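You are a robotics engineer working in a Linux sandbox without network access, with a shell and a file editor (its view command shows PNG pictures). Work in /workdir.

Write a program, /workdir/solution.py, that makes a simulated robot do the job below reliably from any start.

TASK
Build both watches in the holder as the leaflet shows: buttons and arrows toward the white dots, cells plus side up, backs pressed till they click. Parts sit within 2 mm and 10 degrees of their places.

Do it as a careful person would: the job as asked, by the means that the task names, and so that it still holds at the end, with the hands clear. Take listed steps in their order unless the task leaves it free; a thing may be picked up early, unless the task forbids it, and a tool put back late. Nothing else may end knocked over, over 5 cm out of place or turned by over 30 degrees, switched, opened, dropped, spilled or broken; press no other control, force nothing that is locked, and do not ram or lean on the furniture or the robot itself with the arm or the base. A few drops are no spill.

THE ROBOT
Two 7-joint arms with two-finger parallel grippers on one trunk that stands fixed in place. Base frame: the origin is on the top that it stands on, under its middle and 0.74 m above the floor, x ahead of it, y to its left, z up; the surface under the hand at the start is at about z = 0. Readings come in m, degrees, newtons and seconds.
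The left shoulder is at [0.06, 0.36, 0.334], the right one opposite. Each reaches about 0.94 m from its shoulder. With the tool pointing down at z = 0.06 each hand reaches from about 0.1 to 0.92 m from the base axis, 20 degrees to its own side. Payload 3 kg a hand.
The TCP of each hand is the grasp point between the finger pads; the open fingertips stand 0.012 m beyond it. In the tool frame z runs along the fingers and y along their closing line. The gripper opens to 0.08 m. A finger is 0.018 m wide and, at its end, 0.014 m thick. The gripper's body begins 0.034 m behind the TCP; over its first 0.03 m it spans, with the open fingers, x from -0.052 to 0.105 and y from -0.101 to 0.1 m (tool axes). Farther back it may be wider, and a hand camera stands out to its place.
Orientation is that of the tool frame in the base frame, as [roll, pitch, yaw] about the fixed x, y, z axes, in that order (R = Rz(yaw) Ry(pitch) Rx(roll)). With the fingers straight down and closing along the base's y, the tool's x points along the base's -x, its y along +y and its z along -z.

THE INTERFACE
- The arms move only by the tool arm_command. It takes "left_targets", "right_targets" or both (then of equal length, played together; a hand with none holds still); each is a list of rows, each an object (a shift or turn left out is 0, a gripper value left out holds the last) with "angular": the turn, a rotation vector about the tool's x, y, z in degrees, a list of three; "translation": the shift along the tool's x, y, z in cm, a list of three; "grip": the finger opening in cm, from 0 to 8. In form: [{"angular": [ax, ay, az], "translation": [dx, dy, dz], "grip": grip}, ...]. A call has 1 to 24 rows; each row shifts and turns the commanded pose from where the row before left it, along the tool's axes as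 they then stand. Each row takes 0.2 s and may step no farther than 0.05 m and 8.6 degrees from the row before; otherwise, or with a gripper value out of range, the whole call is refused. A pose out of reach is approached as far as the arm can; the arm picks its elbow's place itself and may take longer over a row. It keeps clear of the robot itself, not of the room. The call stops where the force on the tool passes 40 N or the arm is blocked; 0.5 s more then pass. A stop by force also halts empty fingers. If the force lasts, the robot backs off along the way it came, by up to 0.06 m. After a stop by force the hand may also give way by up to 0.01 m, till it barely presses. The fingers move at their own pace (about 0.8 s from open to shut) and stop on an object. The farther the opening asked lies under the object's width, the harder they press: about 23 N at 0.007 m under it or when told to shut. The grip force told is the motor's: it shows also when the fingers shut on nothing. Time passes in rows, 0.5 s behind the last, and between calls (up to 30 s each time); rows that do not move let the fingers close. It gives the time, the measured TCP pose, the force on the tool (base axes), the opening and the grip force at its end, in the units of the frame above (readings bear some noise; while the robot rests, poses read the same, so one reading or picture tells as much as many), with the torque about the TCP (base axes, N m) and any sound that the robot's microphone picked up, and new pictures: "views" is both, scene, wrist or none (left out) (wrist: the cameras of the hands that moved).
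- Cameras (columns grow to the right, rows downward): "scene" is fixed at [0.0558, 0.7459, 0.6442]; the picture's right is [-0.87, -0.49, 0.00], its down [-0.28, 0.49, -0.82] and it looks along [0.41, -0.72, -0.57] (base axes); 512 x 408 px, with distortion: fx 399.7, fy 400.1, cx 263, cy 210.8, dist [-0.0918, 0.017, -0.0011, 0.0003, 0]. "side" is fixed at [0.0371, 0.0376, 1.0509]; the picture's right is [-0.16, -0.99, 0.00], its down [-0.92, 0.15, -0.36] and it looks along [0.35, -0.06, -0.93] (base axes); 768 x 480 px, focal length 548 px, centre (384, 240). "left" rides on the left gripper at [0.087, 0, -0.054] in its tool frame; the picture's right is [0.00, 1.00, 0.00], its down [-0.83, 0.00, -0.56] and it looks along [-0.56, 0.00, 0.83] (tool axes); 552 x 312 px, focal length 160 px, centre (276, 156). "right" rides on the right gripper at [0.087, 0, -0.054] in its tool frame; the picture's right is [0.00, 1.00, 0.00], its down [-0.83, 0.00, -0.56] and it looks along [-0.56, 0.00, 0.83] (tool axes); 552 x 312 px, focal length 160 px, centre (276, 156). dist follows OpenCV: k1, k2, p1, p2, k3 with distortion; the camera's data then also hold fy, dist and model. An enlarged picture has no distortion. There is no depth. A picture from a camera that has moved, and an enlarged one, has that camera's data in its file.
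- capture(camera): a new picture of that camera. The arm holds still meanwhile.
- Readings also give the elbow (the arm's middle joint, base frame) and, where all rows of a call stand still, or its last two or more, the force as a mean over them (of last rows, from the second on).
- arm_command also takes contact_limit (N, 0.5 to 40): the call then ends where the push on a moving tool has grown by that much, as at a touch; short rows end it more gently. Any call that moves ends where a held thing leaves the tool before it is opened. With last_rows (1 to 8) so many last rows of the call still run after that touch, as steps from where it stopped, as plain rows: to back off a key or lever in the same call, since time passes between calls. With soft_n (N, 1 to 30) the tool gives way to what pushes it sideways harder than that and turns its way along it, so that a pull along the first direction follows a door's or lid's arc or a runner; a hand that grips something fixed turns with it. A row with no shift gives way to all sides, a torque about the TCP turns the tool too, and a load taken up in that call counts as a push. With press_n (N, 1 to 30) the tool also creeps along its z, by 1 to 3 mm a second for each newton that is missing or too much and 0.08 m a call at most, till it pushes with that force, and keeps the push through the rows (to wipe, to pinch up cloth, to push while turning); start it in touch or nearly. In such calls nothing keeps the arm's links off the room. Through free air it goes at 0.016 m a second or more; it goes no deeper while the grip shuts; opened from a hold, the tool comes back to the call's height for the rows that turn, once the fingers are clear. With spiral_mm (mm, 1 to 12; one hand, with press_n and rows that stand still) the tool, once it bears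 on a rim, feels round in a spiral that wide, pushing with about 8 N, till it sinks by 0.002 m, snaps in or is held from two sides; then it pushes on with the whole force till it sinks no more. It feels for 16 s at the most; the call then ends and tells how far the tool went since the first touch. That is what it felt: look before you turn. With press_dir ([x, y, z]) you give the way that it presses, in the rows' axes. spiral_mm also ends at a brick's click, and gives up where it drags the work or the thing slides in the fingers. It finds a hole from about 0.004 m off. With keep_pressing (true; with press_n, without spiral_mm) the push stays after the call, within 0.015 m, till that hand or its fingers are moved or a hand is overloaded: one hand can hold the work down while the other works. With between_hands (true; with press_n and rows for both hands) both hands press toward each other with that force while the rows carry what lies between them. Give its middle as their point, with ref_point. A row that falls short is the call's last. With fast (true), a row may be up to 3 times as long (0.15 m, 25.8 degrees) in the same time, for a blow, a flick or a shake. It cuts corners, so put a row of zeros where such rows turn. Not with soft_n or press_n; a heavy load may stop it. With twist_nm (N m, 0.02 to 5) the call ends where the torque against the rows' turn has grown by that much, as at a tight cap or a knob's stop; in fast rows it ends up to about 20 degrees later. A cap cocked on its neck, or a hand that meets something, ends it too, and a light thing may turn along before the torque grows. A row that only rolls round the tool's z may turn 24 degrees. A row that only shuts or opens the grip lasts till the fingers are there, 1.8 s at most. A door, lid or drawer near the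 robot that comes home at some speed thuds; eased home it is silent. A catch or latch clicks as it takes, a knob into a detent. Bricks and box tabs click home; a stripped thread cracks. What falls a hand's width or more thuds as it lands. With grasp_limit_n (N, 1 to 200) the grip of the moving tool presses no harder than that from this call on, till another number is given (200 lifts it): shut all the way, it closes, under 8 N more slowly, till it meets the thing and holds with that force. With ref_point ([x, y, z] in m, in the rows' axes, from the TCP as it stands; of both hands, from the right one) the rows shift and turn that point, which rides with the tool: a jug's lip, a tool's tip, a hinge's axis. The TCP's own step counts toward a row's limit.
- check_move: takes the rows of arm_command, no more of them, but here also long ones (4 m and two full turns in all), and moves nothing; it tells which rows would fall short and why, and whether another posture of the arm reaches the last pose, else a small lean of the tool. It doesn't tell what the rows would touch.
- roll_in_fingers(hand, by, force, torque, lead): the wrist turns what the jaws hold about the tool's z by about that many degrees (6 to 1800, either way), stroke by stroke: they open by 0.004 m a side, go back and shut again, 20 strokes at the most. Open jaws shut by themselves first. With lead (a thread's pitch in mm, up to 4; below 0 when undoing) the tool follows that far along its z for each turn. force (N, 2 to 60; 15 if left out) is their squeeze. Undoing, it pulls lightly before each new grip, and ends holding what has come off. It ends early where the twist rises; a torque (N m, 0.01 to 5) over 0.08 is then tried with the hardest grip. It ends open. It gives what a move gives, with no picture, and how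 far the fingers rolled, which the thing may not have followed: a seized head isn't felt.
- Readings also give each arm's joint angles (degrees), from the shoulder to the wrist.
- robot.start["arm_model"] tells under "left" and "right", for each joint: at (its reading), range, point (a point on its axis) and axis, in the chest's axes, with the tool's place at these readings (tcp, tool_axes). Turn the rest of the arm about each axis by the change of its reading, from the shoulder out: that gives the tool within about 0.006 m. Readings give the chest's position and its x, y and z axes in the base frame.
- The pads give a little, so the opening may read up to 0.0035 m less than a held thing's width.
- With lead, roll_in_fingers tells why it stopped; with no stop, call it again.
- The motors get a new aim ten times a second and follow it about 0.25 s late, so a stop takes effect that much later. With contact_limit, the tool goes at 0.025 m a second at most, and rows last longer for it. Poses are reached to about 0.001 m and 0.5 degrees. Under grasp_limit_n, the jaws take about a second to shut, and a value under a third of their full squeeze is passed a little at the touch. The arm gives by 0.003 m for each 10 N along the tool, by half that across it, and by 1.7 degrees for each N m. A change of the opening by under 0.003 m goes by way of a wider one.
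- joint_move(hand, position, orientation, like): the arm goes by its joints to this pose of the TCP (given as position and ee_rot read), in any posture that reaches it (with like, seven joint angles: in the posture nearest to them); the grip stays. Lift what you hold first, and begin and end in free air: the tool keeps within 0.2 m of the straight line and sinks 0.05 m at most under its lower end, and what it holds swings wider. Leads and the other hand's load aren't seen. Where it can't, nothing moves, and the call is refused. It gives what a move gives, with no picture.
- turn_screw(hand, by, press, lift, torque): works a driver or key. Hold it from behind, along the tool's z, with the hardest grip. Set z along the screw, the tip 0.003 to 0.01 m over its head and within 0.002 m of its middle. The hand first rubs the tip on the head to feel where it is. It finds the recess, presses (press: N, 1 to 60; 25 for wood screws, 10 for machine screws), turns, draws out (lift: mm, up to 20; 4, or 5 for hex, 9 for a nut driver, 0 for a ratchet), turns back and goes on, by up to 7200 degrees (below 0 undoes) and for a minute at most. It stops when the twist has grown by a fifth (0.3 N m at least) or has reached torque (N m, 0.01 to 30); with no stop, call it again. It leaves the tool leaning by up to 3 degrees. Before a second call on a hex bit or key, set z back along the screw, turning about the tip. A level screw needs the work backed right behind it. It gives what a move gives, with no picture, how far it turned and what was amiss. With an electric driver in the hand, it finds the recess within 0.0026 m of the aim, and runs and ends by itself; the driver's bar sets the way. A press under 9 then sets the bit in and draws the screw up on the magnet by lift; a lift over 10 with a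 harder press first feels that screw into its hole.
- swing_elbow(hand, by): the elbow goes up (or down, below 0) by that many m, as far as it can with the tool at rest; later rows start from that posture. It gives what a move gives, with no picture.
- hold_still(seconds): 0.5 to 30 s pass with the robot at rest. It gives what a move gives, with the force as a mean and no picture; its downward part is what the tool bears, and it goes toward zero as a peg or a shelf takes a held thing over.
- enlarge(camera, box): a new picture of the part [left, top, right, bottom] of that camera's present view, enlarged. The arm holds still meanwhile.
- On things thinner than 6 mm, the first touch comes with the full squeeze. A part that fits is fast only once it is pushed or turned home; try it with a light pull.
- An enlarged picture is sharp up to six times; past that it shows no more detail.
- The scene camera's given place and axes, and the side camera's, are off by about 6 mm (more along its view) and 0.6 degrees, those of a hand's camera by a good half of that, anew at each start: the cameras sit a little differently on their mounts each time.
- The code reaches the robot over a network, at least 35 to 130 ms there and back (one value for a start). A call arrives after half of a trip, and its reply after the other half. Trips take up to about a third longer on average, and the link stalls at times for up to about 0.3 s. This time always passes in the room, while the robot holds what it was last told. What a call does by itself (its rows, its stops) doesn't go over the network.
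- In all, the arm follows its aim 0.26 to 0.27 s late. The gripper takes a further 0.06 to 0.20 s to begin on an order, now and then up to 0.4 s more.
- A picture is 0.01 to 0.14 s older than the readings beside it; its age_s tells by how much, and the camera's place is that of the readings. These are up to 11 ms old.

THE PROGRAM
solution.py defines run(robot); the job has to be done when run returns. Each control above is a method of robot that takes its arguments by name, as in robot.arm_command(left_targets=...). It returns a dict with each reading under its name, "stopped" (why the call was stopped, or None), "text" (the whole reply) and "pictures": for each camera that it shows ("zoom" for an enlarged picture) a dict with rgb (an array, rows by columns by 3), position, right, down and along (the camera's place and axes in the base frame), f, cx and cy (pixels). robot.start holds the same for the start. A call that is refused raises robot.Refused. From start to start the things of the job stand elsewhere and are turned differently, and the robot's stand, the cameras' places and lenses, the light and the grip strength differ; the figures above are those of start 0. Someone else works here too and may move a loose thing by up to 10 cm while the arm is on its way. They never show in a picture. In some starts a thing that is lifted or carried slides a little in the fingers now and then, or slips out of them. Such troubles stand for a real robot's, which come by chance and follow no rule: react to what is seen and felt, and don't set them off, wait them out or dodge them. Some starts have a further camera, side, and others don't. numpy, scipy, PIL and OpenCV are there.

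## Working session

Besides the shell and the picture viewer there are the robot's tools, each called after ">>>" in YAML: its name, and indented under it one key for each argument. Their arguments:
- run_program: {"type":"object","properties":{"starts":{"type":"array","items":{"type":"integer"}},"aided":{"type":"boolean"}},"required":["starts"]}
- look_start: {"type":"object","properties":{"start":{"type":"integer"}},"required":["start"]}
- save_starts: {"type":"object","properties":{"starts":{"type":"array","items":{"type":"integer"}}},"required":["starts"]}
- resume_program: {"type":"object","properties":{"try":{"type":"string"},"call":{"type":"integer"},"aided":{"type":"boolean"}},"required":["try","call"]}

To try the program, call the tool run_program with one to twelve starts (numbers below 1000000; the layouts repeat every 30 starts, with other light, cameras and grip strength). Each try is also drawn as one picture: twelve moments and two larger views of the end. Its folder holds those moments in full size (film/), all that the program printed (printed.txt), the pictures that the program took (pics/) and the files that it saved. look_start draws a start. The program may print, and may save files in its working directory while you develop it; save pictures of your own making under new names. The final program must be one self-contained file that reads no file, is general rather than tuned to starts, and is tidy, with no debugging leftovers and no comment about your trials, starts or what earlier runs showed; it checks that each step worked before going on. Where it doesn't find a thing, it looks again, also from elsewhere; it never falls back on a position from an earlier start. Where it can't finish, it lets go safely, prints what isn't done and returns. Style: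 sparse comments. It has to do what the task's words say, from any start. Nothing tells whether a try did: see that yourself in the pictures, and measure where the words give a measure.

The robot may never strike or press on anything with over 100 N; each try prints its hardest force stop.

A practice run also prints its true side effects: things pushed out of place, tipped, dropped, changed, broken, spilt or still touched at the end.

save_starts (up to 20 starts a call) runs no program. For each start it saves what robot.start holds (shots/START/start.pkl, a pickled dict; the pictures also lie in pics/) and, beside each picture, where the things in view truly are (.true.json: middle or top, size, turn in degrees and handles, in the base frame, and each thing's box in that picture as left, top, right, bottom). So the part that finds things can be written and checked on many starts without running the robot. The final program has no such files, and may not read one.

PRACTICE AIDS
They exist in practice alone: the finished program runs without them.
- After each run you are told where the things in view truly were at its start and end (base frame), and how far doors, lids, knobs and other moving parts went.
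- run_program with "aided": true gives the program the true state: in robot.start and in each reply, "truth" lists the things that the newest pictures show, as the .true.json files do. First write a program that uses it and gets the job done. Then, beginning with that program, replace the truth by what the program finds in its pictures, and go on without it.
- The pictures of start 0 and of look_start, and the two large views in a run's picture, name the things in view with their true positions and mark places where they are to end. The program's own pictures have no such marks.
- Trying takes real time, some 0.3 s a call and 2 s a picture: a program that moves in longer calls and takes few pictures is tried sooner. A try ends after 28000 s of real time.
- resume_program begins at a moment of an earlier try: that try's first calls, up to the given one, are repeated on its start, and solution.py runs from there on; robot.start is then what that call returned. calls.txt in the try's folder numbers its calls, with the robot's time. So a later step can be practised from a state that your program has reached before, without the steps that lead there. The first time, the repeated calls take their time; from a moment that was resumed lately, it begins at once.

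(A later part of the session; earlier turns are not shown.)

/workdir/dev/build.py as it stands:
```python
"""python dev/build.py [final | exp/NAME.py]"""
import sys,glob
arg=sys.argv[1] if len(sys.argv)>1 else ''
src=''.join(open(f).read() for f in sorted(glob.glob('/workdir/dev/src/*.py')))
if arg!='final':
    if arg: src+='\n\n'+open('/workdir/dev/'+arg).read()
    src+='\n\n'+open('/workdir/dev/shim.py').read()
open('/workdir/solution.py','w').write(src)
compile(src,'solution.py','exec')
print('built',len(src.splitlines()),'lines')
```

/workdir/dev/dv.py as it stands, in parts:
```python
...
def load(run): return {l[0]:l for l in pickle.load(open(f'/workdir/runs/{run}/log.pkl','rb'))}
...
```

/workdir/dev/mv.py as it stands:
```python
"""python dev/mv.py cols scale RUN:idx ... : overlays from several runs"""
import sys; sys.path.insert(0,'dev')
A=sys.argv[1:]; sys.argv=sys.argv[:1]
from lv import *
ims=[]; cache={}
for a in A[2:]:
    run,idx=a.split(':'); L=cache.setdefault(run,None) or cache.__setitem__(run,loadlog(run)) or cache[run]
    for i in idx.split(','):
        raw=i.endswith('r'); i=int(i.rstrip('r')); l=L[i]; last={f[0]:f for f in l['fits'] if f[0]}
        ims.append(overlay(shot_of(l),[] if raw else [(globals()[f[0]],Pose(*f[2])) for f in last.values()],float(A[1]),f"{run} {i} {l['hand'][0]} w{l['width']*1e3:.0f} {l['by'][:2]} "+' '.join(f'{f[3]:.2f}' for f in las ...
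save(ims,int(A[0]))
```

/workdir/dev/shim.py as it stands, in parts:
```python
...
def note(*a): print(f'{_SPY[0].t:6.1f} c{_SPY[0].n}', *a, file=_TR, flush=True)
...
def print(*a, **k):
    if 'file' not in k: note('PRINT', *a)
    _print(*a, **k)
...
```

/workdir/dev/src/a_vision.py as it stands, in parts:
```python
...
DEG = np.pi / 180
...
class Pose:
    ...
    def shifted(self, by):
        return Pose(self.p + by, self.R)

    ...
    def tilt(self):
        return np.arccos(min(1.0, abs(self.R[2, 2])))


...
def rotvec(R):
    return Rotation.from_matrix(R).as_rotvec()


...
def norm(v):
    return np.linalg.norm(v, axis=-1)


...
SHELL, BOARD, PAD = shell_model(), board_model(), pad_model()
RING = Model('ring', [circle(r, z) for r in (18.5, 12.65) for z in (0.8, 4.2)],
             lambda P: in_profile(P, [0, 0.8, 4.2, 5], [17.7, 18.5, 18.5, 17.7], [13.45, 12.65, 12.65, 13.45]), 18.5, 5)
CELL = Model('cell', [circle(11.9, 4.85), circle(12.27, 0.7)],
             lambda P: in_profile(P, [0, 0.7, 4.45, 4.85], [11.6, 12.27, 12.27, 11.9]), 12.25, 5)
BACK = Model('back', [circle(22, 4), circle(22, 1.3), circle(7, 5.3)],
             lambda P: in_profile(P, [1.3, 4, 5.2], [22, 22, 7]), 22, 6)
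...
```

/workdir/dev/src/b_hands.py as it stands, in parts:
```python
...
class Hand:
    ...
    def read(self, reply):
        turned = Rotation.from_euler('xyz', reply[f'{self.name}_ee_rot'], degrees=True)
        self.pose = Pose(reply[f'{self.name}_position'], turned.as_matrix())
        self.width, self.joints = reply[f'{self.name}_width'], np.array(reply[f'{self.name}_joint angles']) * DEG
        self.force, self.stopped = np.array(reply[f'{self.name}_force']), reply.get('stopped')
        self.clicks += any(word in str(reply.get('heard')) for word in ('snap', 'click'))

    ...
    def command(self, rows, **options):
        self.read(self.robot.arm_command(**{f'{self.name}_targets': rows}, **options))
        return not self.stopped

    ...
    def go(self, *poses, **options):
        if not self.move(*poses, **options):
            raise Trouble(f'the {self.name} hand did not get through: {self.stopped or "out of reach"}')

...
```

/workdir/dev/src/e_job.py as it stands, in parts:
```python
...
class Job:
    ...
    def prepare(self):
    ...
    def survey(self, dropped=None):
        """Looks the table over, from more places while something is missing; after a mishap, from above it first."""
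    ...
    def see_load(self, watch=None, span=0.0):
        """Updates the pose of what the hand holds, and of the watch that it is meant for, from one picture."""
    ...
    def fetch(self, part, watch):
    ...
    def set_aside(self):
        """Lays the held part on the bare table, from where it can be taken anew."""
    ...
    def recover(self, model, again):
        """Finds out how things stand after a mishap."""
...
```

>>> run_program:
  starts: [1,2,3,6,7,8,9,13]
  aided: true

```text
start 1: the program ran to its end; ended at 877 s after 732 calls; force stops 0; side effects: none; picture: runs/015_start1/film.png
truly, at the start (base frame, m): twin case holder middle [0.115, 0.145, 0.013], turned 133.0 degrees; teal watch shell middle [0.325, 0.096, 0.007], turned 77.0 degrees; green display board middle [0.365, -0.056, 0.014], turned -68.0 degrees; white spacer ring middle [0.3, -0.054, 0.015], turned -93.0 degrees; coin cell middle [0.238, -0.051, 0.015], turned -93.0 degrees; orange watch shell middle [0.368, 0.19, 0.007], turned 18.0 degrees; green display board middle [0.363, -0.124, 0.014], turned -113.0 degrees; white spacer ring middle [0.296, -0.122, 0.015], turned -93.0 degrees; coin cell middle [0.234, -0.118, 0.015], turned -53.0 degrees; steel back cover middle [0.338, 0.309, 0.015], turned -90.0 degrees; steel back cover middle [0.242, 0.309, 0.015], turned -90.0 degrees; watch leaflet middle [0.576, 0.052, 0.133], turned -86.0 degrees; movement tray middle [0.298, -0.088, 0.006], turned -93.0 degrees; case tray middle [0.29, 0.345, 0.006], turned -90.0 degrees
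truly, at the end (base frame, m): twin case holder middle [0.115, 0.145, 0.013], turned 133.0 degrees; teal watch shell middle [0.144, 0.113, 0.025], turned 133.0 degrees; green display board middle [0.146, 0.112, 0.022], turned 134.0 degrees; white spacer ring middle [0.145, 0.112, 0.026], turned -95.0 degrees; coin cell middle [0.146, 0.112, 0.026], turned -75.0 degrees; orange watch shell middle [0.083, 0.179, 0.025], turned 133.0 degrees; green display board middle [0.085, 0.177, 0.022], turned 132.0 degrees; white spacer ring middle [0.084, 0.178, 0.026], turned -73.0 degrees; coin cell middle [0.084, 0.178, 0.026], turned -54.0 degrees; steel back cover middle [0.145, 0.112, 0.033], turned -90.0 degrees; steel back cover middle [0.084, 0.178, 0.033], turned -140.0 degrees; case tray middle [0.29, 0.345, 0.006], turned -90.0 degrees
Looking again: the shell has left the fingers.
Looking again: the shell is not where it was.
Looking again: the board has left the fingers.
Looking again: the right hand did not get through: stopped in row 6 (right hand): the held thing left the tool; the commanded pose is now the measured one.
Both watches are built.
sim 877.4 real 1091 cpu 92 calls 732 pictures 264

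start 2: the program ran to its end; ended at 653 s after 520 calls; force stops 0; side effects: none; picture: runs/015_start2/film.png
truly, at the start (base frame, m): twin case holder middle [0.355, -0.088, 0.013], turned 175.0 degrees; teal watch shell middle [0.38, 0.235, 0.011], turned -164.0 degrees; green display board middle [0.356, -0.2, 0.014], turned -65.0 degrees; white spacer ring middle [0.29, -0.201, 0.015], turned -90.0 degrees; coin cell middle [0.228, -0.201, 0.015], turned -90.0 degrees; orange watch shell middle [0.419, 0.023, 0.007], turned -167.0 degrees; green display board middle [0.357, -0.268, 0.014], turned -110.0 degrees; white spacer ring middle [0.29, -0.269, 0.015], turned -90.0 degrees; coin cell middle [0.228, -0.269, 0.015], turned -50.0 degrees; steel back cover middle [0.351, 0.158, 0.015], turned -90.0 degrees; steel back cover middle [0.255, 0.159, 0.015], turned -90.0 degrees; watch leaflet middle [0.586, -0.052, 0.133], turned -94.0 degrees; movement tray middle [0.29, -0.235, 0.006], turned -90.0 degrees
truly, at the end (base frame, m): twin case holder middle [0.355, -0.088, 0.013], turned 175.0 degrees; teal watch shell middle [0.399, -0.092, 0.025], turned 175.0 degrees; green display board middle [0.401, -0.092, 0.022], turned 175.0 degrees; white spacer ring middle [0.311, -0.084, 0.026], turned -90.0 degrees; coin cell middle [0.311, -0.084, 0.026], turned -91.0 degrees; orange watch shell middle [0.309, -0.084, 0.025], turned 175.0 degrees; green display board middle [0.312, -0.085, 0.022], turned 175.0 degrees; white spacer ring middle [0.4, -0.092, 0.026], turned -80.0 degrees; coin cell middle [0.4, -0.092, 0.026], turned 95.0 degrees; steel back cover middle [0.311, -0.085, 0.033], turned -90.0 degrees; steel back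 cover middle [0.4, -0.092, 0.033], turned -105.0 degrees
Looking again: the board has left the fingers.
Looking again: the board has left the fingers.
Both watches are built.
sim 653.5 real 776 cpu 67 calls 520 pictures 181

start 3: the program ran to its end; ended at 215 s after 191 calls; force stops 0; side effects: wt board is still touched; picture: runs/015_start3/film.png
truly, at the start (base frame, m): twin case holder middle [0.368, 0.017, 0.013], turned -111.0 degrees; teal watch shell middle [0.278, 0.396, 0.007], turned 62.0 degrees; green display board middle [0.406, -0.15, 0.014], turned -65.0 degrees; white spacer ring middle [0.34, -0.151, 0.015], turned -90.0 degrees; coin cell middle [0.278, -0.151, 0.015], turned -90.0 degrees; orange watch shell middle [0.425, 0.369, 0.007], turned 82.0 degrees; green display board middle [0.406, -0.218, 0.014], turned -110.0 degrees; white spacer ring middle [0.34, -0.219, 0.015], turned -90.0 degrees; coin cell middle [0.278, -0.219, 0.015], turned -50.0 degrees; steel back cover middle [0.388, 0.209, 0.015], turned -90.0 degrees; steel back cover middle [0.292, 0.209, 0.015], turned -90.0 degrees; watch leaflet middle [0.624, 0.05, 0.133], turned -82.0 degrees; movement tray middle [0.34, -0.185, 0.006], turned -90.0 degrees; case tray middle [0.34, 0.245, 0.006], turned -90.0 degrees
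truly, at the end (base frame, m): twin case holder middle [0.368, 0.017, 0.013], turned -111.0 degrees; teal watch shell middle [0.385, 0.058, 0.025], turned -111.0 degrees; green display board middle [0.077, 0.269, 0.15], turned 77.0 degrees; white spacer ring middle [0.34, -0.151, 0.015], turned -90.0 degrees; coin cell middle [0.278, -0.151, 0.015], turned -90.0 degrees; orange watch shell middle [0.352, -0.026, 0.025], turned -111.0 degrees; green display board middle [0.406, -0.218, 0.014], turned -110.0 degrees; white spacer ring middle [0.34, -0.219, 0.015], turned -90.0 degrees; coin cell middle [0.278, -0.219, 0.015], turned -50.0 degrees; steel back cover middle [0.388, 0.209, 0.015], turned -90.0 degrees; steel back cover middle [0.292, 0.209, 0.015], turned -90.0 degrees
Looking again: the board sits badly in the fingers.
Looking again: the left hand did not get through: stopped in row 14 (left hand): the held thing left the tool; the commanded pose is now the measured one.
Giving up: the board is not where it was.
Not done: board of the orange watch, board of the teal watch, ring of the orange watch, ring of the teal watch, cell of the orange watch, cell of the teal watch, back of the orange watch, back of the teal watch.
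sim 215.2 real 374 cpu 61 calls 191 pictures 116

start 6: the program ran to its end; ended at 573 s after 515 calls; force stops 0; side effects: none; picture: runs/015_start6/film.png
truly, at the start (base frame, m): twin case holder middle [0.369, 0.091, 0.013], turned 175.0 degrees; teal watch shell middle [0.145, 0.134, 0.007], turned 88.0 degrees; green display board middle [0.403, -0.142, 0.014], turned -62.0 degrees; white spacer ring middle [0.337, -0.147, 0.015], turned -87.0 degrees; coin cell middle [0.275, -0.151, 0.015], turned -87.0 degrees; orange watch shell middle [0.336, -0.014, 0.007], turned -57.0 degrees; green display board middle [0.407, -0.21, 0.014], turned -107.0 degrees; white spacer ring middle [0.341, -0.215, 0.015], turned -87.0 degrees; coin cell middle [0.279, -0.218, 0.015], turned -47.0 degrees; steel back cover middle [0.388, 0.209, 0.015], turned -90.0 degrees; steel back cover middle [0.292, 0.209, 0.015], turned -90.0 degrees; watch leaflet middle [0.634, -0.062, 0.133], turned -84.0 degrees; case tray middle [0.34, 0.245, 0.006], turned -90.0 degrees; movement tray middle [0.339, -0.181, 0.006], turned -87.0 degrees
truly, at the end (base frame, m): twin case holder middle [0.369, 0.091, 0.013], turned 175.0 degrees; teal watch shell middle [0.413, 0.087, 0.025], turned 178.0 degrees; green display board middle [0.416, 0.087, 0.022], turned 179.0 degrees; white spacer ring middle [0.324, 0.095, 0.026], turned -86.0 degrees; coin cell middle [0.323, 0.095, 0.026], turned -86.0 degrees; orange watch shell middle [0.323, 0.096, 0.025], turned 176.0 degrees; green display board middle [0.325, 0.095, 0.022], turned 176.0 degrees; white spacer ring middle [0.414, 0.087, 0.026], turned -86.0 degrees; coin cell middle [0.414, 0.087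, 0.026], turned -47.0 degrees; steel back cover middle [0.414, 0.087, 0.033], turned -90.0 degrees; steel back cover middle [0.324, 0.096, 0.033], turned -90.0 degrees
Looking again: the board is not in the orange watch.
Looking again: the back of the teal watch is not where it was.
Looking again: the holder is nowhere to be seen.
Both watches are built.
sim 572.8 real 764 cpu 70 calls 515 pictures 200

start 7: the program ran to its end; ended at 377 s after 303 calls; force stops 0; side effects: none; picture: runs/015_start7/film.png
truly, at the start (base frame, m): twin case holder middle [0.324, 0.147, 0.013], turned -82.0 degrees; teal watch shell middle [0.454, 0.158, 0.007], turned -37.0 degrees; green display board middle [0.405, -0.054, 0.014], turned -65.0 degrees; white spacer ring middle [0.34, -0.054, 0.015], turned -90.0 degrees; coin cell middle [0.278, -0.054, 0.015], turned -90.0 degrees; orange watch shell middle [0.309, 0.481, 0.007], turned -160.0 degrees; green display board middle [0.405, -0.122, 0.014], turned -110.0 degrees; white spacer ring middle [0.339, -0.122, 0.015], turned -90.0 degrees; coin cell middle [0.277, -0.122, 0.015], turned -50.0 degrees; steel back cover middle [0.388, 0.309, 0.015], turned -90.0 degrees; steel back cover middle [0.292, 0.309, 0.015], turned -90.0 degrees; watch leaflet middle [0.636, 0.176, 0.133], turned -83.0 degrees; case tray middle [0.34, 0.345, 0.006], turned -90.0 degrees
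truly, at the end (base frame, m): twin case holder middle [0.324, 0.147, 0.013], turned -82.0 degrees; teal watch shell middle [0.319, 0.191, 0.025], turned -83.0 degrees; green display board middle [0.329, 0.104, 0.022], turned -82.0 degrees; white spacer ring middle [0.33, 0.103, 0.026], turned -92.0 degrees; coin cell middle [0.33, 0.103, 0.026], turned -90.0 degrees; orange watch shell middle [0.33, 0.102, 0.025], turned -82.0 degrees; green display board middle [0.319, 0.194, 0.022], turned -83.0 degrees; white spacer ring middle [0.319, 0.193, 0.026], turned -91.0 degrees; coin cell middle [0.319, 0.193, 0.026], turned -51.0 degrees; steel back cover middle [0.33, 0.103, 0.033], turned -90.0 degrees; steel back cover middle [0.319, 0.193, 0.033], turned -90.0 degrees; case tray middle [0.34, 0.345, 0.006], turned -90.0 degrees
Both watches are built.
sim 377.0 real 465 cpu 32 calls 303 pictures 102

start 8: the program ran to its end; ended at 179 s after 198 calls; force stops 0; side effects: none; picture: runs/015_start8/film.png
truly, at the start (base frame, m): twin case holder middle [0.198, -0.07, 0.013], turned -46.0 degrees; teal watch shell middle [0.36, -0.014, 0.007], turned -60.0 degrees; green display board middle [0.365, -0.249, 0.014], turned -65.0 degrees; white spacer ring middle [0.3, -0.25, 0.015], turned -90.0 degrees; coin cell middle [0.238, -0.251, 0.015], turned -90.0 degrees; orange watch shell middle [0.424, 0.304, 0.007], turned 30.0 degrees; green display board middle [0.367, -0.317, 0.014], turned -110.0 degrees; white spacer ring middle [0.3, -0.318, 0.015], turned -90.0 degrees; coin cell middle [0.238, -0.319, 0.015], turned -50.0 degrees; steel back cover middle [0.338, 0.109, 0.015], turned -90.0 degrees; steel back cover middle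 [0.242, 0.109, 0.015], turned -90.0 degrees; watch leaflet middle [0.587, -0.007, 0.133], turned -87.0 degrees; movement tray middle [0.3, -0.284, 0.006], turned -90.0 degrees
truly, at the end (base frame, m): twin case holder middle [0.198, -0.07, 0.013], turned -46.0 degrees; teal watch shell middle [0.169, -0.038, 0.025], turned -46.0 degrees; green display board middle [0.231, -0.272, 0.01], turned 130.0 degrees; white spacer ring middle [0.285, -0.272, 0.011], turned -68.0 degrees; coin cell middle [0.213, -0.249, 0.015], turned -74.0 degrees; orange watch shell middle [0.23, -0.104, 0.025], turned -47.0 degrees; green display board middle [0.367, -0.317, 0.014], turned -110.0 degrees; white spacer ring middle [0.3, -0.318, 0.015], turned -90.0 degrees; coin cell middle [0.238, -0.319, 0.015], turned -50.0 degrees; steel back cover middle [0.338, 0.109, 0.015], turned -90.0 degrees; steel back cover middle [0.242, 0.109, 0.015], turned -90.0 degrees; movement tray middle [0.3, -0.284, 0.006], turned -90.0 degrees
Looking again: the board has left the fingers.
Looking again: the board has left the fingers.
Giving up: no grip on the board works.
Not done: board of the orange watch, board of the teal watch, ring of the orange watch, ring of the teal watch, cell of the orange watch, cell of the teal watch, back of the orange watch, back of the teal watch.
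sim 179.3 real 293 cpu 38 calls 198 pictures 104

start 9: the program ran to its end; ended at 226 s after 250 calls; force stops 0; side effects: none; picture: runs/015_start9/film.png
truly, at the start (base frame, m): twin case holder middle [0.197, -0.018, 0.013], turned -5.0 degrees; teal watch shell middle [0.475, 0.005, 0.007], turned -178.0 degrees; green display board middle [0.406, -0.15, 0.014], turned -65.0 degrees; white spacer ring middle [0.34, -0.151, 0.015], turned -90.0 degrees; coin cell middle [0.278, -0.151, 0.015], turned -90.0 degrees; orange watch shell middle [0.375, 0.43, 0.007], turned -173.0 degrees; green display board middle [0.406, -0.218, 0.014], turned -110.0 degrees; white spacer ring middle [0.34, -0.219, 0.015], turned -90.0 degrees; coin cell middle [0.278, -0.219, 0.015], turned -50.0 degrees; steel back cover middle [0.388, 0.209, 0.015], turned -90.0 degrees; steel back cover middle [0.292, 0.209, 0.015], turned -90.0 degrees; watch leaflet middle [0.639, -0.03, 0.133], turned -94.0 degrees; movement tray middle [0.34, -0.185, 0.006], turned -90.0 degrees; case tray middle [0.34, 0.245, 0.006], turned -90.0 degrees
truly, at the end (base frame, m): twin case holder middle [0.197, -0.018, 0.013], turned -5.0 degrees; teal watch shell middle [0.152, -0.013, 0.025], turned -5.0 degrees; green display board middle [-0.02, -0.09, 0.002], turned 12.0 degrees; white spacer ring middle [0.34, -0.151, 0.015], turned -90.0 degrees; coin cell middle [0.278, -0.151, 0.015], turned -90.0 degrees; orange watch shell middle [0.243, -0.023, 0.025], turned -5.0 degrees; green display board middle [0.406, -0.218, 0.014], turned -110.0 degrees; white spacer ring middle [0.34, -0.219, 0.015], turned -90.0 degrees; coin cell middle [0.278, -0.219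, 0.015], turned -50.0 degrees; steel back cover middle [0.388, 0.209, 0.015], turned -90.0 degrees; steel back cover middle [0.292, 0.209, 0.015], turned -90.0 degrees
Looking again: the board is not in the orange watch.
Looking again: no grip on the board works.
Giving up: no grip on the board works.
Not done: board of the orange watch, board of the teal watch, ring of the orange watch, ring of the teal watch, cell of the orange watch, cell of the teal watch, back of the orange watch, back of the teal watch.
sim 225.5 real 403 cpu 56 calls 250 pictures 125

start 13: the program ran to its end; ended at 554 s after 455 calls; force stops 0; side effects: none; picture: runs/015_start13/film.png
truly, at the start (base frame, m): twin case holder middle [0.142, 0.034, 0.013], turned -82.0 degrees; teal watch shell middle [0.38, 0.123, 0.007], turned 83.0 degrees; green display board middle [0.361, -0.153, 0.014], turned -65.0 degrees; white spacer ring middle [0.295, -0.155, 0.015], turned -90.0 degrees; coin cell middle [0.233, -0.155, 0.015], turned -90.0 degrees; orange watch shell middle [0.282, 0.011, 0.007], turned 82.0 degrees; green display board middle [0.362, -0.221, 0.014], turned -110.0 degrees; white spacer ring middle [0.296, -0.223, 0.015], turned -90.0 degrees; coin cell middle [0.234, -0.223, 0.015], turned -50.0 degrees; steel back cover middle [0.338, 0.209, 0.015], turned -90.0 degrees; steel back cover middle [0.242, 0.209, 0.015], turned -90.0 degrees; watch leaflet middle [0.567, 0.002, 0.133], turned -84.0 degrees; movement tray middle [0.296, -0.189, 0.006], turned -90.0 degrees
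truly, at the end (base frame, m): twin case holder middle [0.142, 0.034, 0.013], turned -82.0 degrees; teal watch shell middle [0.136, 0.078, 0.025], turned -82.0 degrees; green display board middle [0.147, -0.009, 0.022], turned -82.0 degrees; white spacer ring middle [0.148, -0.01, 0.026], turned -90.0 degrees; coin cell middle [0.147, -0.01, 0.026], turned -88.0 degrees; orange watch shell middle [0.148, -0.011, 0.025], turned -83.0 degrees; green display board middle [0.136, 0.08, 0.022], turned -82.0 degrees; white spacer ring middle [0.136, 0.079, 0.026], turned -35.0 degrees; coin cell middle [0.362, 0.032, 0.003], turned -47.0 degrees; steel back cover middle [0.338, 0.209, 0.015], turned -90.0 degrees; steel back cover middle [0.242, 0.209, 0.015], turned -90.0 degrees
Looking again: the board has left the fingers.
Looking again: the cell is not where it was.
Looking again: the cell is not where it was.
Giving up: the cell is not where it was.
Not done: cell of the teal watch, back of the orange watch, back of the teal watch.
sim 553.8 real 710 cpu 74 calls 455 pictures 179
```

```bash
cd /workdir && cat > dev/tr.sh <<'E'
#!/bin/bash
# tr.sh RUN before after [pattern]
grep -v -E '#[0-9]+ scan' runs/$1/trace.txt | grep -B$2 -A$3 -E "${4:-PRINT (Look|Giv)}" | sed -e 's/  */ /g; s/stopped in row/row/; s/; the commanded.*//; s/the force on the tool changed by as much as was asked/TOUCH/; s/ move / /; s/\[ /[/g' | cut -c1-${W:-140}
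E
chmod +x dev/tr.sh; for s in 1 2 8; do echo == $s; dev/tr.sh 015_start$s 5 0 'PRINT.*board has left'; done
```

```text
== 1
 404.5 c335 r lower<pick True [301. 188. 13.4] y185 err [-0.1 -0.1 -0.9] w46.9 F [-0.3 0. -0.4]
 405.7 c336 r lower<pick True [300.3 189.1 17.3] y185 err [-0.8 1. 0. ] w46.9 F [-0.2 0.3 -0.8]
 407.2 c337 r lower<pick True [301.5 188.9 15. ] y185 err [0.4 0.8 0.7] w46.9 F [0.2 0.2 -0.4]
 409.5 c339 STOPPED row 1 (right hand): the held thing left the tool
 409.5 c339 r rise<pick False [301.4 188.5 14.1] y185 err [-0.5 -2.5 -60.9] w0.0 F [-0.6 0.6 0.6]
 409.5 c339 PRINT Looking again: the board has left the fingers.
== 2
 154.3 c131 l lower<pick True [354.3 -267.2 25.5] y-35 err [-0.6 0.7 -1. ] w47.4 F [-0.3 0.4 1.2]
 155.5 c132 l lower<pick True [354.7 -267.8 28.9] y-35 err [-0.2 0.1 -0.6] w47.4 F [-0.1 -0.4 0.5]
 156.9 c133 l lower<pick True [354.3 -267.9 26.1] y-35 err [-0.6 0. -0.4] w47.4 F [-0.3 0. 0.6]
 158.7 c134 STOPPED row 2 (left hand): the held thing left the tool
 160.5 c135 l rise<pick True [353.2 -268.1 76.6] y-35 err [-0.8 -0.3 1.6] w0.2 F [-0.5 0. 0.5]
 160.5 c135 PRINT Looking again: the board has left the fingers.
--
 214.7 c185 r pick<fetch True [360.9 -284.5 34.8] y-70 err [0.1 -2.1 1.2] w47.1 F [-0.2 -0.2 -0.6]
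 214.7 c186 #81 see<pick board [360.8 -281.8 10.7] y-174.5 t[-0.2 -17.8] 0.99 moved [-0. 0.2 -0.1]
 217.2 c187 STOPPED row 7 (right hand): TOUCH
 217.2 c187 r lower<pick False [362.1 -280.3 24.5] y-70 err [1.3 1.8 0.7] w47.1 F [0. -0.4 0.3]
 220.7 c189 r rise<pick True [361.7 -279.2 75.1] y-70 err [-1. 0.5 0.1] w0.0 F [0.2 0. 0.3]
 220.7 c189 PRINT Looking again: the board has left the fingers.
== 8
 89.8 c80 l pick<fetch True [365.3 -249.7 35. ] y-30 err [1. -0.3 1.1] w47.3 F [-0.1 -0.9 0.3]
 89.8 c81 #42 see<pick board [364.5 -249.1 13.7] y-64.7 t[-0. 0.4] 0.87 moved [0.2 0.3 -0.2]
 91.8 c82 l lower<pick True [364.9 -248.9 26.4] y-30 err [0.4 0.2 -0.4] w47.3 F [0.8 0.2 -0.1]
 94.4 c84 STOPPED row 4 (left hand): the held thing left the tool
 94.4 c84 l rise<pick False [365.2 -249.8 51.5] y-30 err [0.3 -0.8 -23.5] w0.0 F [0.2 0.2 0.3]
 94.4 c84 PRINT Looking again: the board has left the fingers.
--
 121.2 c125 #71 hunt<see board [242.9 -260.1 12.9] y153.3 t[0.2 -20.4] 0.93 moved [0.8 3.4 2. ]
 124.7 c126 l pick<fetch True [244.2 -261.9 36.8] y-60 err [0.9 -0.6 0.5] w47.1 F [-0.2 0.4 -0.1]
 124.7 c127 #72 see<pick board [243.2 -260.2 12.4] y153.4 t[0.3 -20.4] 0.88 moved [0.3 -0.1 -0.5]
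 127.1 c128 l lower<pick True [244. -261. 26.3] y-60 err [0.4 0.3 0.6] w47.1 F [0. 0. -0.6]
 130.2 c130 l rise<pick True [245.4 -261.5 74.8] y-60 err [0.6 0.3 -0.2] w0.2 F [-1.3 0.7 0.8]
 130.2 c130 PRINT Looking again: the board has left the fingers.
```

```bash
cd /workdir && cat > dev/picks.py <<'E'
import re,glob,sys
name=sys.argv[1]
for run in sorted(sum((glob.glob(f'runs/{r}*') for r in sys.argv[2:]),[])):
    L=open(run+'/trace.txt').read().split('\n')
    for i,l in enumerate(L):
        m=re.search(r'#(\d+) see<pick '+name+r' \[(.*?)\] y(\S+) t\[(.*?)\]',l)
        if not m: continue
        p=[float(x) for x in m[2].split()]; out=''; z=None; ws=[]
        for k in L[i+1:i+45]:
            if 'GRIP' in k: break
            mm=re.search(r'move (.) (\S+) (\w+) \[(.*?)\] y(\S+) .* w(\S+) F',k)
            if mm and mm[2]=='lower<pick': z=float(mm[4].split()[2]); yaw=float(mm[5]); h=mm[1]
            elif mm and 'release' not in mm[2]: ws.append(mm[6])
            elif mm: ws.append('rel'+mm[6]); break
            ml=re.search(r'see_load<pick \w+ \[.*?\] y\S+ t\[(.*?)\] (\S+) moved \[(.*?)\]',k)
            if ml: out+=f' tilt[{" ".join(ml[1].split())}] {ml[2]} mv[{" ".join(ml[3].split())}]'
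            if 'PRINT' in k: out+=' !!'+k.split(':',1)[1][-32:]; break
        if z: print(run[5:],'#'+m[1],h,f'tips {z-12-p[2]:.1f} close {(yaw+90-float(m[3])+90)%180-90:.0f}',' '.join(list(dict.fromkeys(ws))[:5]),out)
E
python dev/picks.py board 014 015
```

```text
014_start0 #40 r tips 0.8 close -24 36.0 rel43.9  tilt[-0.4 -0.1] 0.93 mv[-0.1 0.4 -0.2]
014_start0 #49 r tips 0.7 close -8 34.9 rel43.8  tilt[-0.4 0.2] 0.99 mv[-0.1 -0.4 -0.1]
014_start4 #66 r tips 1.2 close -5 34.5 rel43.4  tilt[0.2 -0.2] 0.99 mv[0.5 -0.1 -0.3]
014_start4 #73 r tips 0.6 close 14 35.5 rel43.4  tilt[-0. 0.] 0.98 mv[0.7 -0.5 -0.6]
014_start5 #42 l tips 1.2 close -71 36.2 rel44.2  tilt[0.5 0.7] 0.98 mv[0.2 -0.3 -0.6]
014_start5 #49 l tips 1.0 close 54 36.7 rel44.4  tilt[-0.2 0.2] 0.97 mv[-0.2 0. -0.1]
015_start1 #122 r tips 1.6 close -12 33.1 rel44.4  tilt[-0.1 0.2] 1.00 mv[2. -0.5 -0.4]
015_start1 #130 r tips 1.6 close 13 33.3 rel44.5  tilt[0.2 -1.4] 0.99 mv[3.9 -2.3 -0.1]
015_start1 #134 r tips 0.9 close 80 35.9 rel43.8  tilt[0.3 0.1] 0.99 mv[1.2 0. 0.1]
015_start1 #138 r tips 2.2 close 28 0.0  !! the board has left the fingers.
015_start1 #167 r tips 1.2 close 19 35.5 rel43.5  tilt[-0. -0.1] 1.00 mv[-0.5 -0. 0.2]
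015_start1 #171 r tips 1.7 close 23 35.5 0.0  tilt[-0.1 -0.] 1.00 mv[-0.8 -0. 0.] !!ed pose is now the measured one.
015_start1 #198 r tips 1.7 close 45 35.9 rel43.8  tilt[-0.1 0.2] 0.98 mv[-0.1 -0.2 0.3]
015_start13 #54 r tips 1.5 close -6 33.7 rel43.4  tilt[-0.4 0.] 0.80 mv[-0.4 -1.5 0.]
015_start13 #61 r tips 1.3 close 34 0.0  !! the board has left the fingers.
015_start13 #90 r tips 1.4 close -47 35.1 34.9 rel43.9  tilt[5.3 20.5] 0.99 mv[0.6 1.3 -0.2]
015_start13 #94 r tips 0.9 close -70 35.8 rel43.8  tilt[0. -0.4] 0.97 mv[0.3 0. -0.3]
015_start2 #44 l tips 1.3 close -0 33.1 rel44.4  tilt[0.3 0.] 0.98 mv[0.5 0.1 -0.8]
015_start2 #51 l tips 0.7 close -16 0.2  !! the board has left the fingers.
015_start2 #79 r tips 2.3 close -5 47.1 
015_start2 #81 r tips 1.8 close 14 0.0  !! the board has left the fingers.
015_start2 #106 l tips 2.3 close 32 46.8 
015_start2 #108 l tips 2.8 close -8 46.8 
015_start2 #110 r tips 3.2 close -28 47.2 
015_start2 #112 r tips 3.0 close 52 47.2 
015_start2 #114 r tips 2.9 close -48 47.2 
015_start2 #116 r tips 2.8 close -68 47.2 
015_start2 #118 r tips 2.9 close -88 47.2 
015_start2 #120 r tips 3.4 close 72 47.2 
015_start2 #122 r tips 1.2 close 12 33.0 32.9 rel43.6  tilt[2.4 -9.3] 1.00 mv[-1.5 -5.3 -0.9]
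015_start2 #126 r tips 1.3 close -59 35.7 rel43.6  tilt[0.1 -0.6] 1.00 mv[-0.7 0.2 0.2]
015_start3 #39 l tips 1.0 close -25 33.2  tilt[41.6 11.3] 0.52 mv[14.9 8.5 -10.9] !!board sits badly in the fingers.
015_start6 #42 r tips 1.0 close -74 36.0 rel44.0  tilt[0. 0.2] 0.97 mv[0. 0.3 -0.1]
015_start6 #52 r tips 1.1 close 66 35.8 35.9 0.2 rel44.0  tilt[-0.4 0.8] 0.97 mv[0.3 0.5 -0.6]
015_start6 #81 r tips 1.4 close -45 35.9 rel43.9  tilt[-18.4 -23.3] 1.00 mv[-0.1 -1. 0.6]
015_start6 #85 r tips 1.0 close -60 35.9 rel43.7  tilt[-0. 0.3] 1.00 mv[1.4 0.9 -0.9]
015_start7 #41 l tips 1.2 close -25 35.9 rel43.9  tilt[-0.2 -0.4] 0.98 mv[0.4 -1. -0.5]
015_start7 #48 l tips 0.9 close -10 35.0 rel43.7  tilt[-0.1 0.4] 0.99 mv[0.2 -0.2 -0.5]
015_start8 #42 l tips 0.7 close -55 0.0  !! the board has left the fingers.
015_start8 #72 l tips 1.9 close 57 0.2  !! the board has left the fingers.
015_start8 #103 l tips 7.1 close 30 46.6 
015_start9 #41 l tips 1.0 close -65 35.6 0.3 rel44.2  tilt[-0.2 -0.] 1.00 mv[0.1 -0.7 -0.9]
```

```bash
cd /workdir && dev/tr.sh 015_start3 7 1 'PRINT.*(badly|left the tool)'; echo; dev/tr.sh 015_start9 12 0 'PRINT.*not in the'; echo;  dev/tr.sh 015_start6 11 0 'PRINT.*not in the'; echo; dev/tr.sh 015_start1 5 0 'PRINT.*(shell has|left the tool)'; echo; dev/tr.sh 015_start13 4 0 'PRINT.*(has left)'
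```

```text
 104.1 c79 l travel<fetch True [405.7 -149.8 75.3] y0 err [0.3 0.7 0.3] w47.8 F [-0.9 0.5 1.3] q [100 47 -47 109 48 46 26]
 104.1 c80 #38 hunt<see board [405.3 -151.1 13.2] y-65.0 t[-0.4 -0.1] 0.99 moved [-0.1 -0.6 1. ]
 107.6 c81 l pick<fetch True [405.7 -150.7 33.4] y0 err [0.4 0.4 0.1] w47.8 F [-1.3 0.6 -0.4]
 107.6 c82 #39 see<pick board [404.8 -150.8 13.4] y-64.8 t[-0.3 -0. ] 0.96 moved [-0.5 0.3 0.2]
 109.8 c83 l lower<pick True [404.6 -151. 26.4] y0 err [-0.2 -0.2 -0.1] w47.8 F [-0.1 0.4 -1.1]
 113.5 c85 l rise<pick True [404.5 -150.3 74.8] y0 err [-0.3 0.5 -0.2] w33.2 F [0.3 -0.3 -0.8]
 113.5 c86 #40 see_load<pick board [419.6 -141.6 50.9] y-14.1 t[41.6 11.3] 0.52 moved [14.9 8.5 -10.9]
 113.5 c86 PRINT Looking again: the board sits badly in the fingers.
 117.3 c87 l rise<recover True [404.6 -150.3 74.8] y0 err [0.1 0. -0.2] w33.2 F [-0.1 -0.9 -0.8]
 120.2 c89 l travel<survey True [450.2 -150.1 330.3] y0 err [0.2 0.2 0.3] w33.3 F [-0.3 0.5 -0.5] q [86 36 -53 80 39 95 32]
 130.4 c105 l travel<survey True [319.4 -151.2 331. ] y0 err [-0.6 -1.2 1. ] w33.3 F [0.5 -0.4 -0.7] q [109 18 -58 103 31 82 43]
 141.5 c122 STOPPED row 14 (left hand): the held thing left the tool
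 141.5 c122 l travel<survey False [317.7 264.7 328.7] y0 err [-2.3 -5.3 -1.3] w0.0 F [-0.2 0. -0.2] q [75 -60 -49 150 -25 92 52]
 141.5 c122 PRINT Looking again: the left hand did not get through: row 14 (left hand): the held thing left the tool
 142.8 c123 l rise<recover True [318.1 265.5 328.7] y0 err [0.4 0.8 0. ] w0.0 F [0.3 0.2 -0.7]

 107.0 c86 #40 hunt<see board [405.2 -150.1 13.7] y-64.8 t[-0.4 0.2] 0.91 moved [-0.8 1. 0.3]
 110.4 c87 l pick<fetch True [404.8 -151.1 34.5] y-40 err [-0.4 -1. 0.7] w47.2 F [-0.1 -0.8 -0.2]
 110.4 c88 #41 see<pick board [404.9 -149.8 13.5] y-64.6 t[-0.2 0.3] 0.87 moved [-0.3 0.3 -0.2]
 112.6 c89 l lower<pick True [405. -150.5 26.5] y-40 err [0.1 -0.7 -0.1] w47.2 F [-0.6 0. -0.1]
 115.9 c91 l rise<pick True [405.2 -149.8 75. ] y-40 err [0.2 0.7 0. ] w35.6 F [0.1 0.5 -0.6]
 115.9 c92 #42 see_load<pick board [405.2 -149.8 61.1] y-64.8 t[-0.2 -0. ] 1.00 moved [0.1 -0.7 -0.9]
 118.7 c94 STOPPED row 10 (left hand): the held thing left the tool
 118.7 c94 l travel<deliver False [249.8 -25.2 73.1] y18 err [7.6 -3.3 -1.9] w0.3 F [-0.2 0. -0.4] q [63 13 1 150 -1 16 82]
 121.4 c96 l rise<release True [249.6 -27. 75.4] y18 err [-0.3 -1. 0.4] w44.2 F [-0.2 -0.7 -0.1]
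 121.4 c97 #43 inspect<confirm board [240.7 -22.6 23.6] y80.6 t[0.6 -0.5] 0.27 moved [-1.5 -0.6 3.3]
 121.4 c97 #43 inspect<confirm board [233.5 -25.9 37.2] y146.9 t[1.1 1. ] 0.50 moved [-8.7 -4. 6.8] HUNTED
 121.4 c97 INSPECT orange board None seated None
 121.4 c97 PRINT Looking again: the board is not in the orange watch.

 179.1 c135 r rise<pick True [404.7 -212.6 74.7] y50 err [-1.2 -0.4 -0.3] w35.8 F [-0.8 0.2 0.1]
 179.1 c136 #53 see_load<pick board [405.2 -212. 61. ] y-106.5 t[-0.4 0.8] 0.97 moved [0.3 0.5 -0.6]
 183.0 c138 r travel<deliver True [326.1 95.8 74.9] y-27 err [2.1 1. -0.1] w35.9 F [0.6 -0.2 0.6] q [105 32 -42 129 40 32 60]
 183.0 c139 #54 see_load<put board [326.1 95.9 61. ] y172.4 t[0.4 -0.1] 0.90 moved [-0.8 0.4 -0.2]
 183.0 c139 #54 see_base<see_load shell [323. 95.4 17.9] y176.1 t[0.3 0. ] 0.89 moved [-1.7 1. -0.3]
 184.1 c140 STOPPED row 1 (right hand): the held thing left the tool
 184.1 c140 r put<deliver False [326.1 95.8 74.9] y-28 err [3. 0.4 25.3] w0.2 F [-0.6 0.5 -1. ]
 186.6 c142 r rise<release True [326.1 95.7 74.7] y-28 err [0.1 -0.1 -0.3] w44.0 F [-0.3 0.3 0.8]
 186.6 c143 #55 inspect<confirm board [323. 94.9 22.4] y62.1 t[0.6 -1.6] 0.25 moved [-0. -0.5 2.5]
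 186.6 c143 #55 inspect<confirm board [321.9 96.1 25.1] y80.9 t[5.4 -3.4] 0.40 moved [-1.1 0.7 -4.9] HUNTED
 186.6 c143 INSPECT orange board None seated None
 186.6 c143 PRINT Looking again: the board is not in the orange watch.

 184.0 c149 #55 see<pick shell [282. 180.8 -0.2] y42.9 t[-0.2 -0.1] 0.97 moved [-0.1 -0.1 0.1]
 186.2 c150 STOPPED row 6 (right hand): TOUCH
 186.2 c150 r lower<pick False [281.9 181.4 21.3] y30 err [-0.1 0.6 -1. ] w56.1 F [0.1 -0.1 0.6]
 190.1 c152 STOPPED row 6 (right hand): the held thing left the tool
 190.1 c152 r rise<pick False [281.7 182.3 76.2] y30 err [-0.4 0.9 1.2] w0.0 F [-0.1 0.2 -0.4]
 190.1 c152 PRINT Looking again: the shell has left the fingers.
--
 472.3 c399 r lower<pick True [369.9 100.1 14.4] y45 err [-0.8 0.1 0.3] w47.5 F [0.3 0. 0.1]
 476.1 c401 r rise<pick True [369.9 100.3 73.5] y45 err [0. 0.1 -1.5] w35.5 F [0. -0.3 -1. ]
 476.1 c402 #172 see_load<pick board [370.5 100.7 59.9] y-68.0 t[-0.1 -0. ] 1.00 moved [-0.8 -0. 0. ]
 478.3 c404 STOPPED row 6 (right hand): the held thing left the tool
 478.3 c404 r travel<deliver False [280.7 130.6 73.2] y50 err [196.5 -46.1 -1.8] w0.0 F [-0.7 1.7 -0.7] q [38 27 25 130 -30 24 37]
 478.3 c404 PRINT Looking again: the right hand did not get through: row 6 (right hand): the held thing left the tool

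 224.3 c165 #61 see<pick board [360.4 -222.9 13.3] y-109.4 t[-0.5 -0.1] 0.99 moved [-0.2 -0.1 -0.1]
 226.3 c166 r lower<pick True [360.4 -222.6 26.6] y15 err [0. 0.3 0.2] w47.8 F [0. 0.1 0.1]
 228.4 c168 STOPPED row 3 (right hand): the held thing left the tool
 228.4 c168 r rise<pick False [360.6 -222.2 36.2] y15 err [0.4 0.4 -38.8] w0.0 F [-0.2 0.4 -1.1]
 228.4 c168 PRINT Looking again: the board has left the fingers.
```

```bash
cd /workdir && python dev/mv.py 3 1 015_start3:39r,40r 015_start9:42r 015_start6:53r,54r,55r 015_start13:55r 015_start2:45r 015_start1:131r
```

```text
(no output)
```

View /workdir/view/a.png

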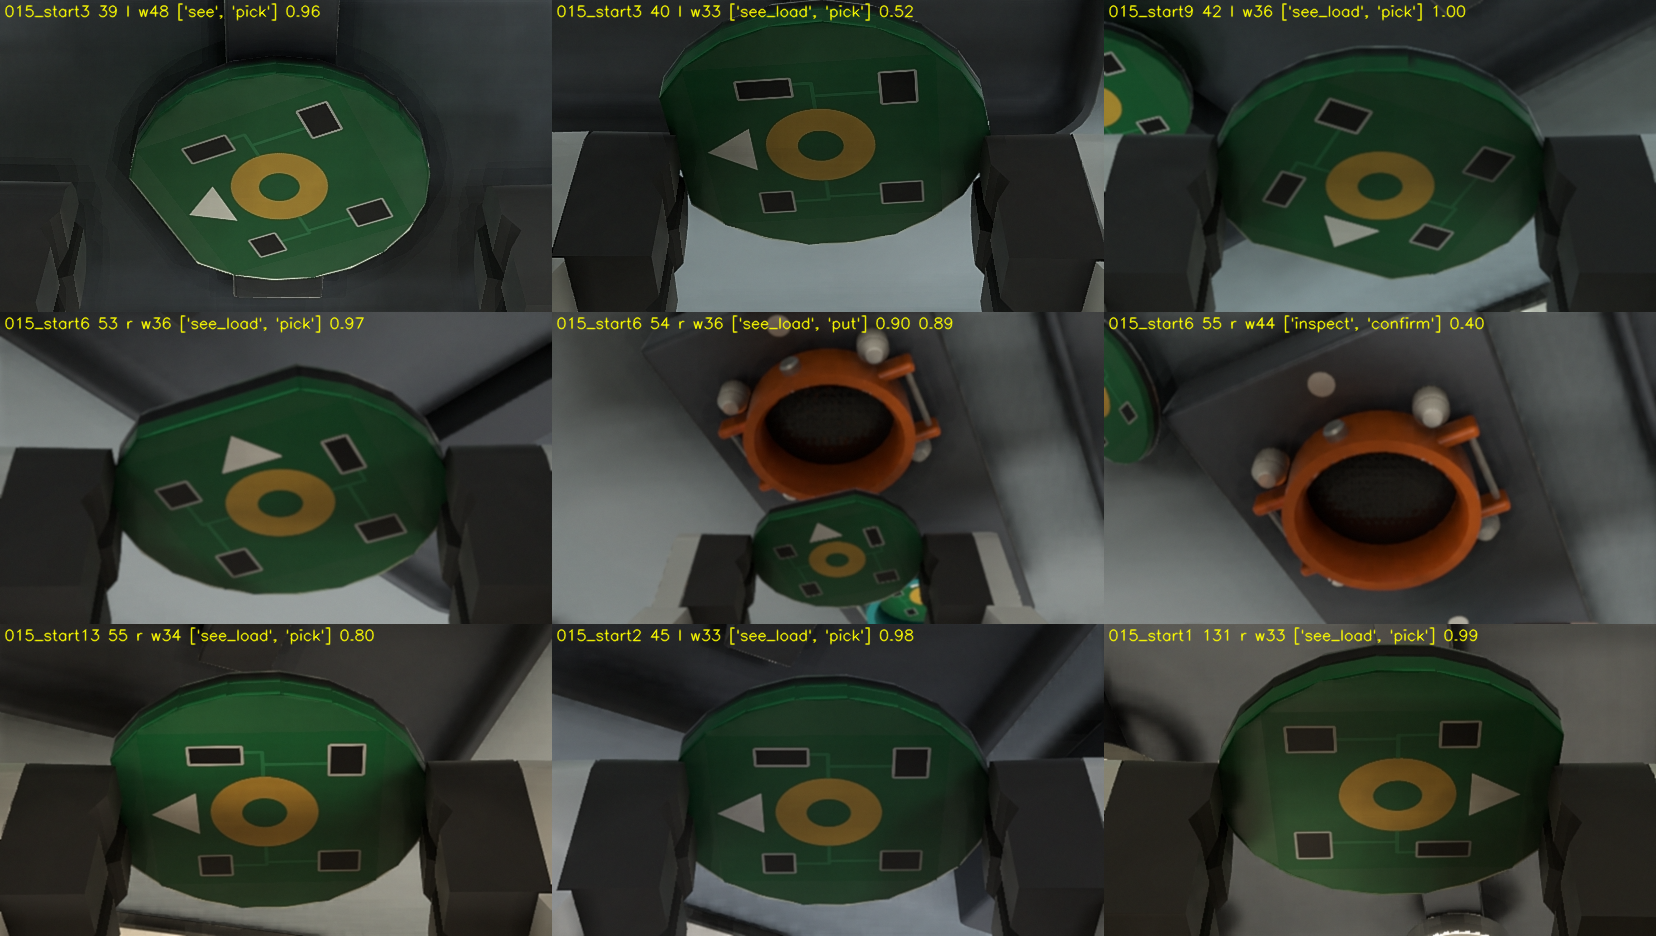

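```bash
cd /workdir && cat > dev/exp/e6.py <<'E'
LIMIT = [200]
def _grip(self, width):
    self.command([{'grip': width * 100}] * (2 if width else 6), grasp_limit_n=LIMIT[0])
Hand.grip = _grip
def run(robot):
    job = Job(robot); job.prepare(); job.survey()
    gentle_first = int(robot.start['right_position'][0] * 1e4) % 2
    plan = [(BOARD, 7)] * 5 + [(BOARD, 200)] * 4 + [(RING, 200)] * 2 if gentle_first else [(RING, 200), (BACK, 200), (CELL, 200), (RING, 200)] + [(BOARD, 7), (BOARD, 200)] * 4
    job.target = job.watches[0]; out = []
    for model, limit in plan:
        LIMIT[0] = limit; tag = f'{model.name}{limit}'
        try:
            parts = [p for p in job.loose if p.model is model and p.pose.p[0] > 0.15]
            if not parts: continue
            part = min(parts, key=lambda p: p.pose.tilt + (p.pose.p[2] > 0.006) * 0.05)
            job.fetch(part, job.target)
            hand = job.hand; first = hand.load.pose; w = hand.width; here = hand.aim
            tag += f' w{w*1e3:.1f} c{(np.arctan2(first.R[1,0], first.R[0,0])/DEG)%180-90:.0f}'
            for k in range(2):
                hand.go(here.shifted((0.01, -0.1 * hand.side, 0)), here, step=0.03)
                job.see_load()
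            d = (hand.load.pose.p - first.p) * 1e3; a = norm(rotvec(hand.load.pose.R @ first.R.T)) / DEG
            if norm(d) > 0.5 or a > 2: tag += f' SLID {d} {a:.0f}'
            job.set_aside()
        except Trouble as t:
            tag += f' TROUBLE {str(t)[:28]} at {job.hand.pose.p*1e3}'
            try: job.recover(model, True)
            except Trouble as t: pass
        note('CYCLE', tag); out.append(tag)
    open('out.txt', 'w').write('\n'.join(out))
E
python dev/build.py exp/e6.py
```

```text
built 1317 lines
```

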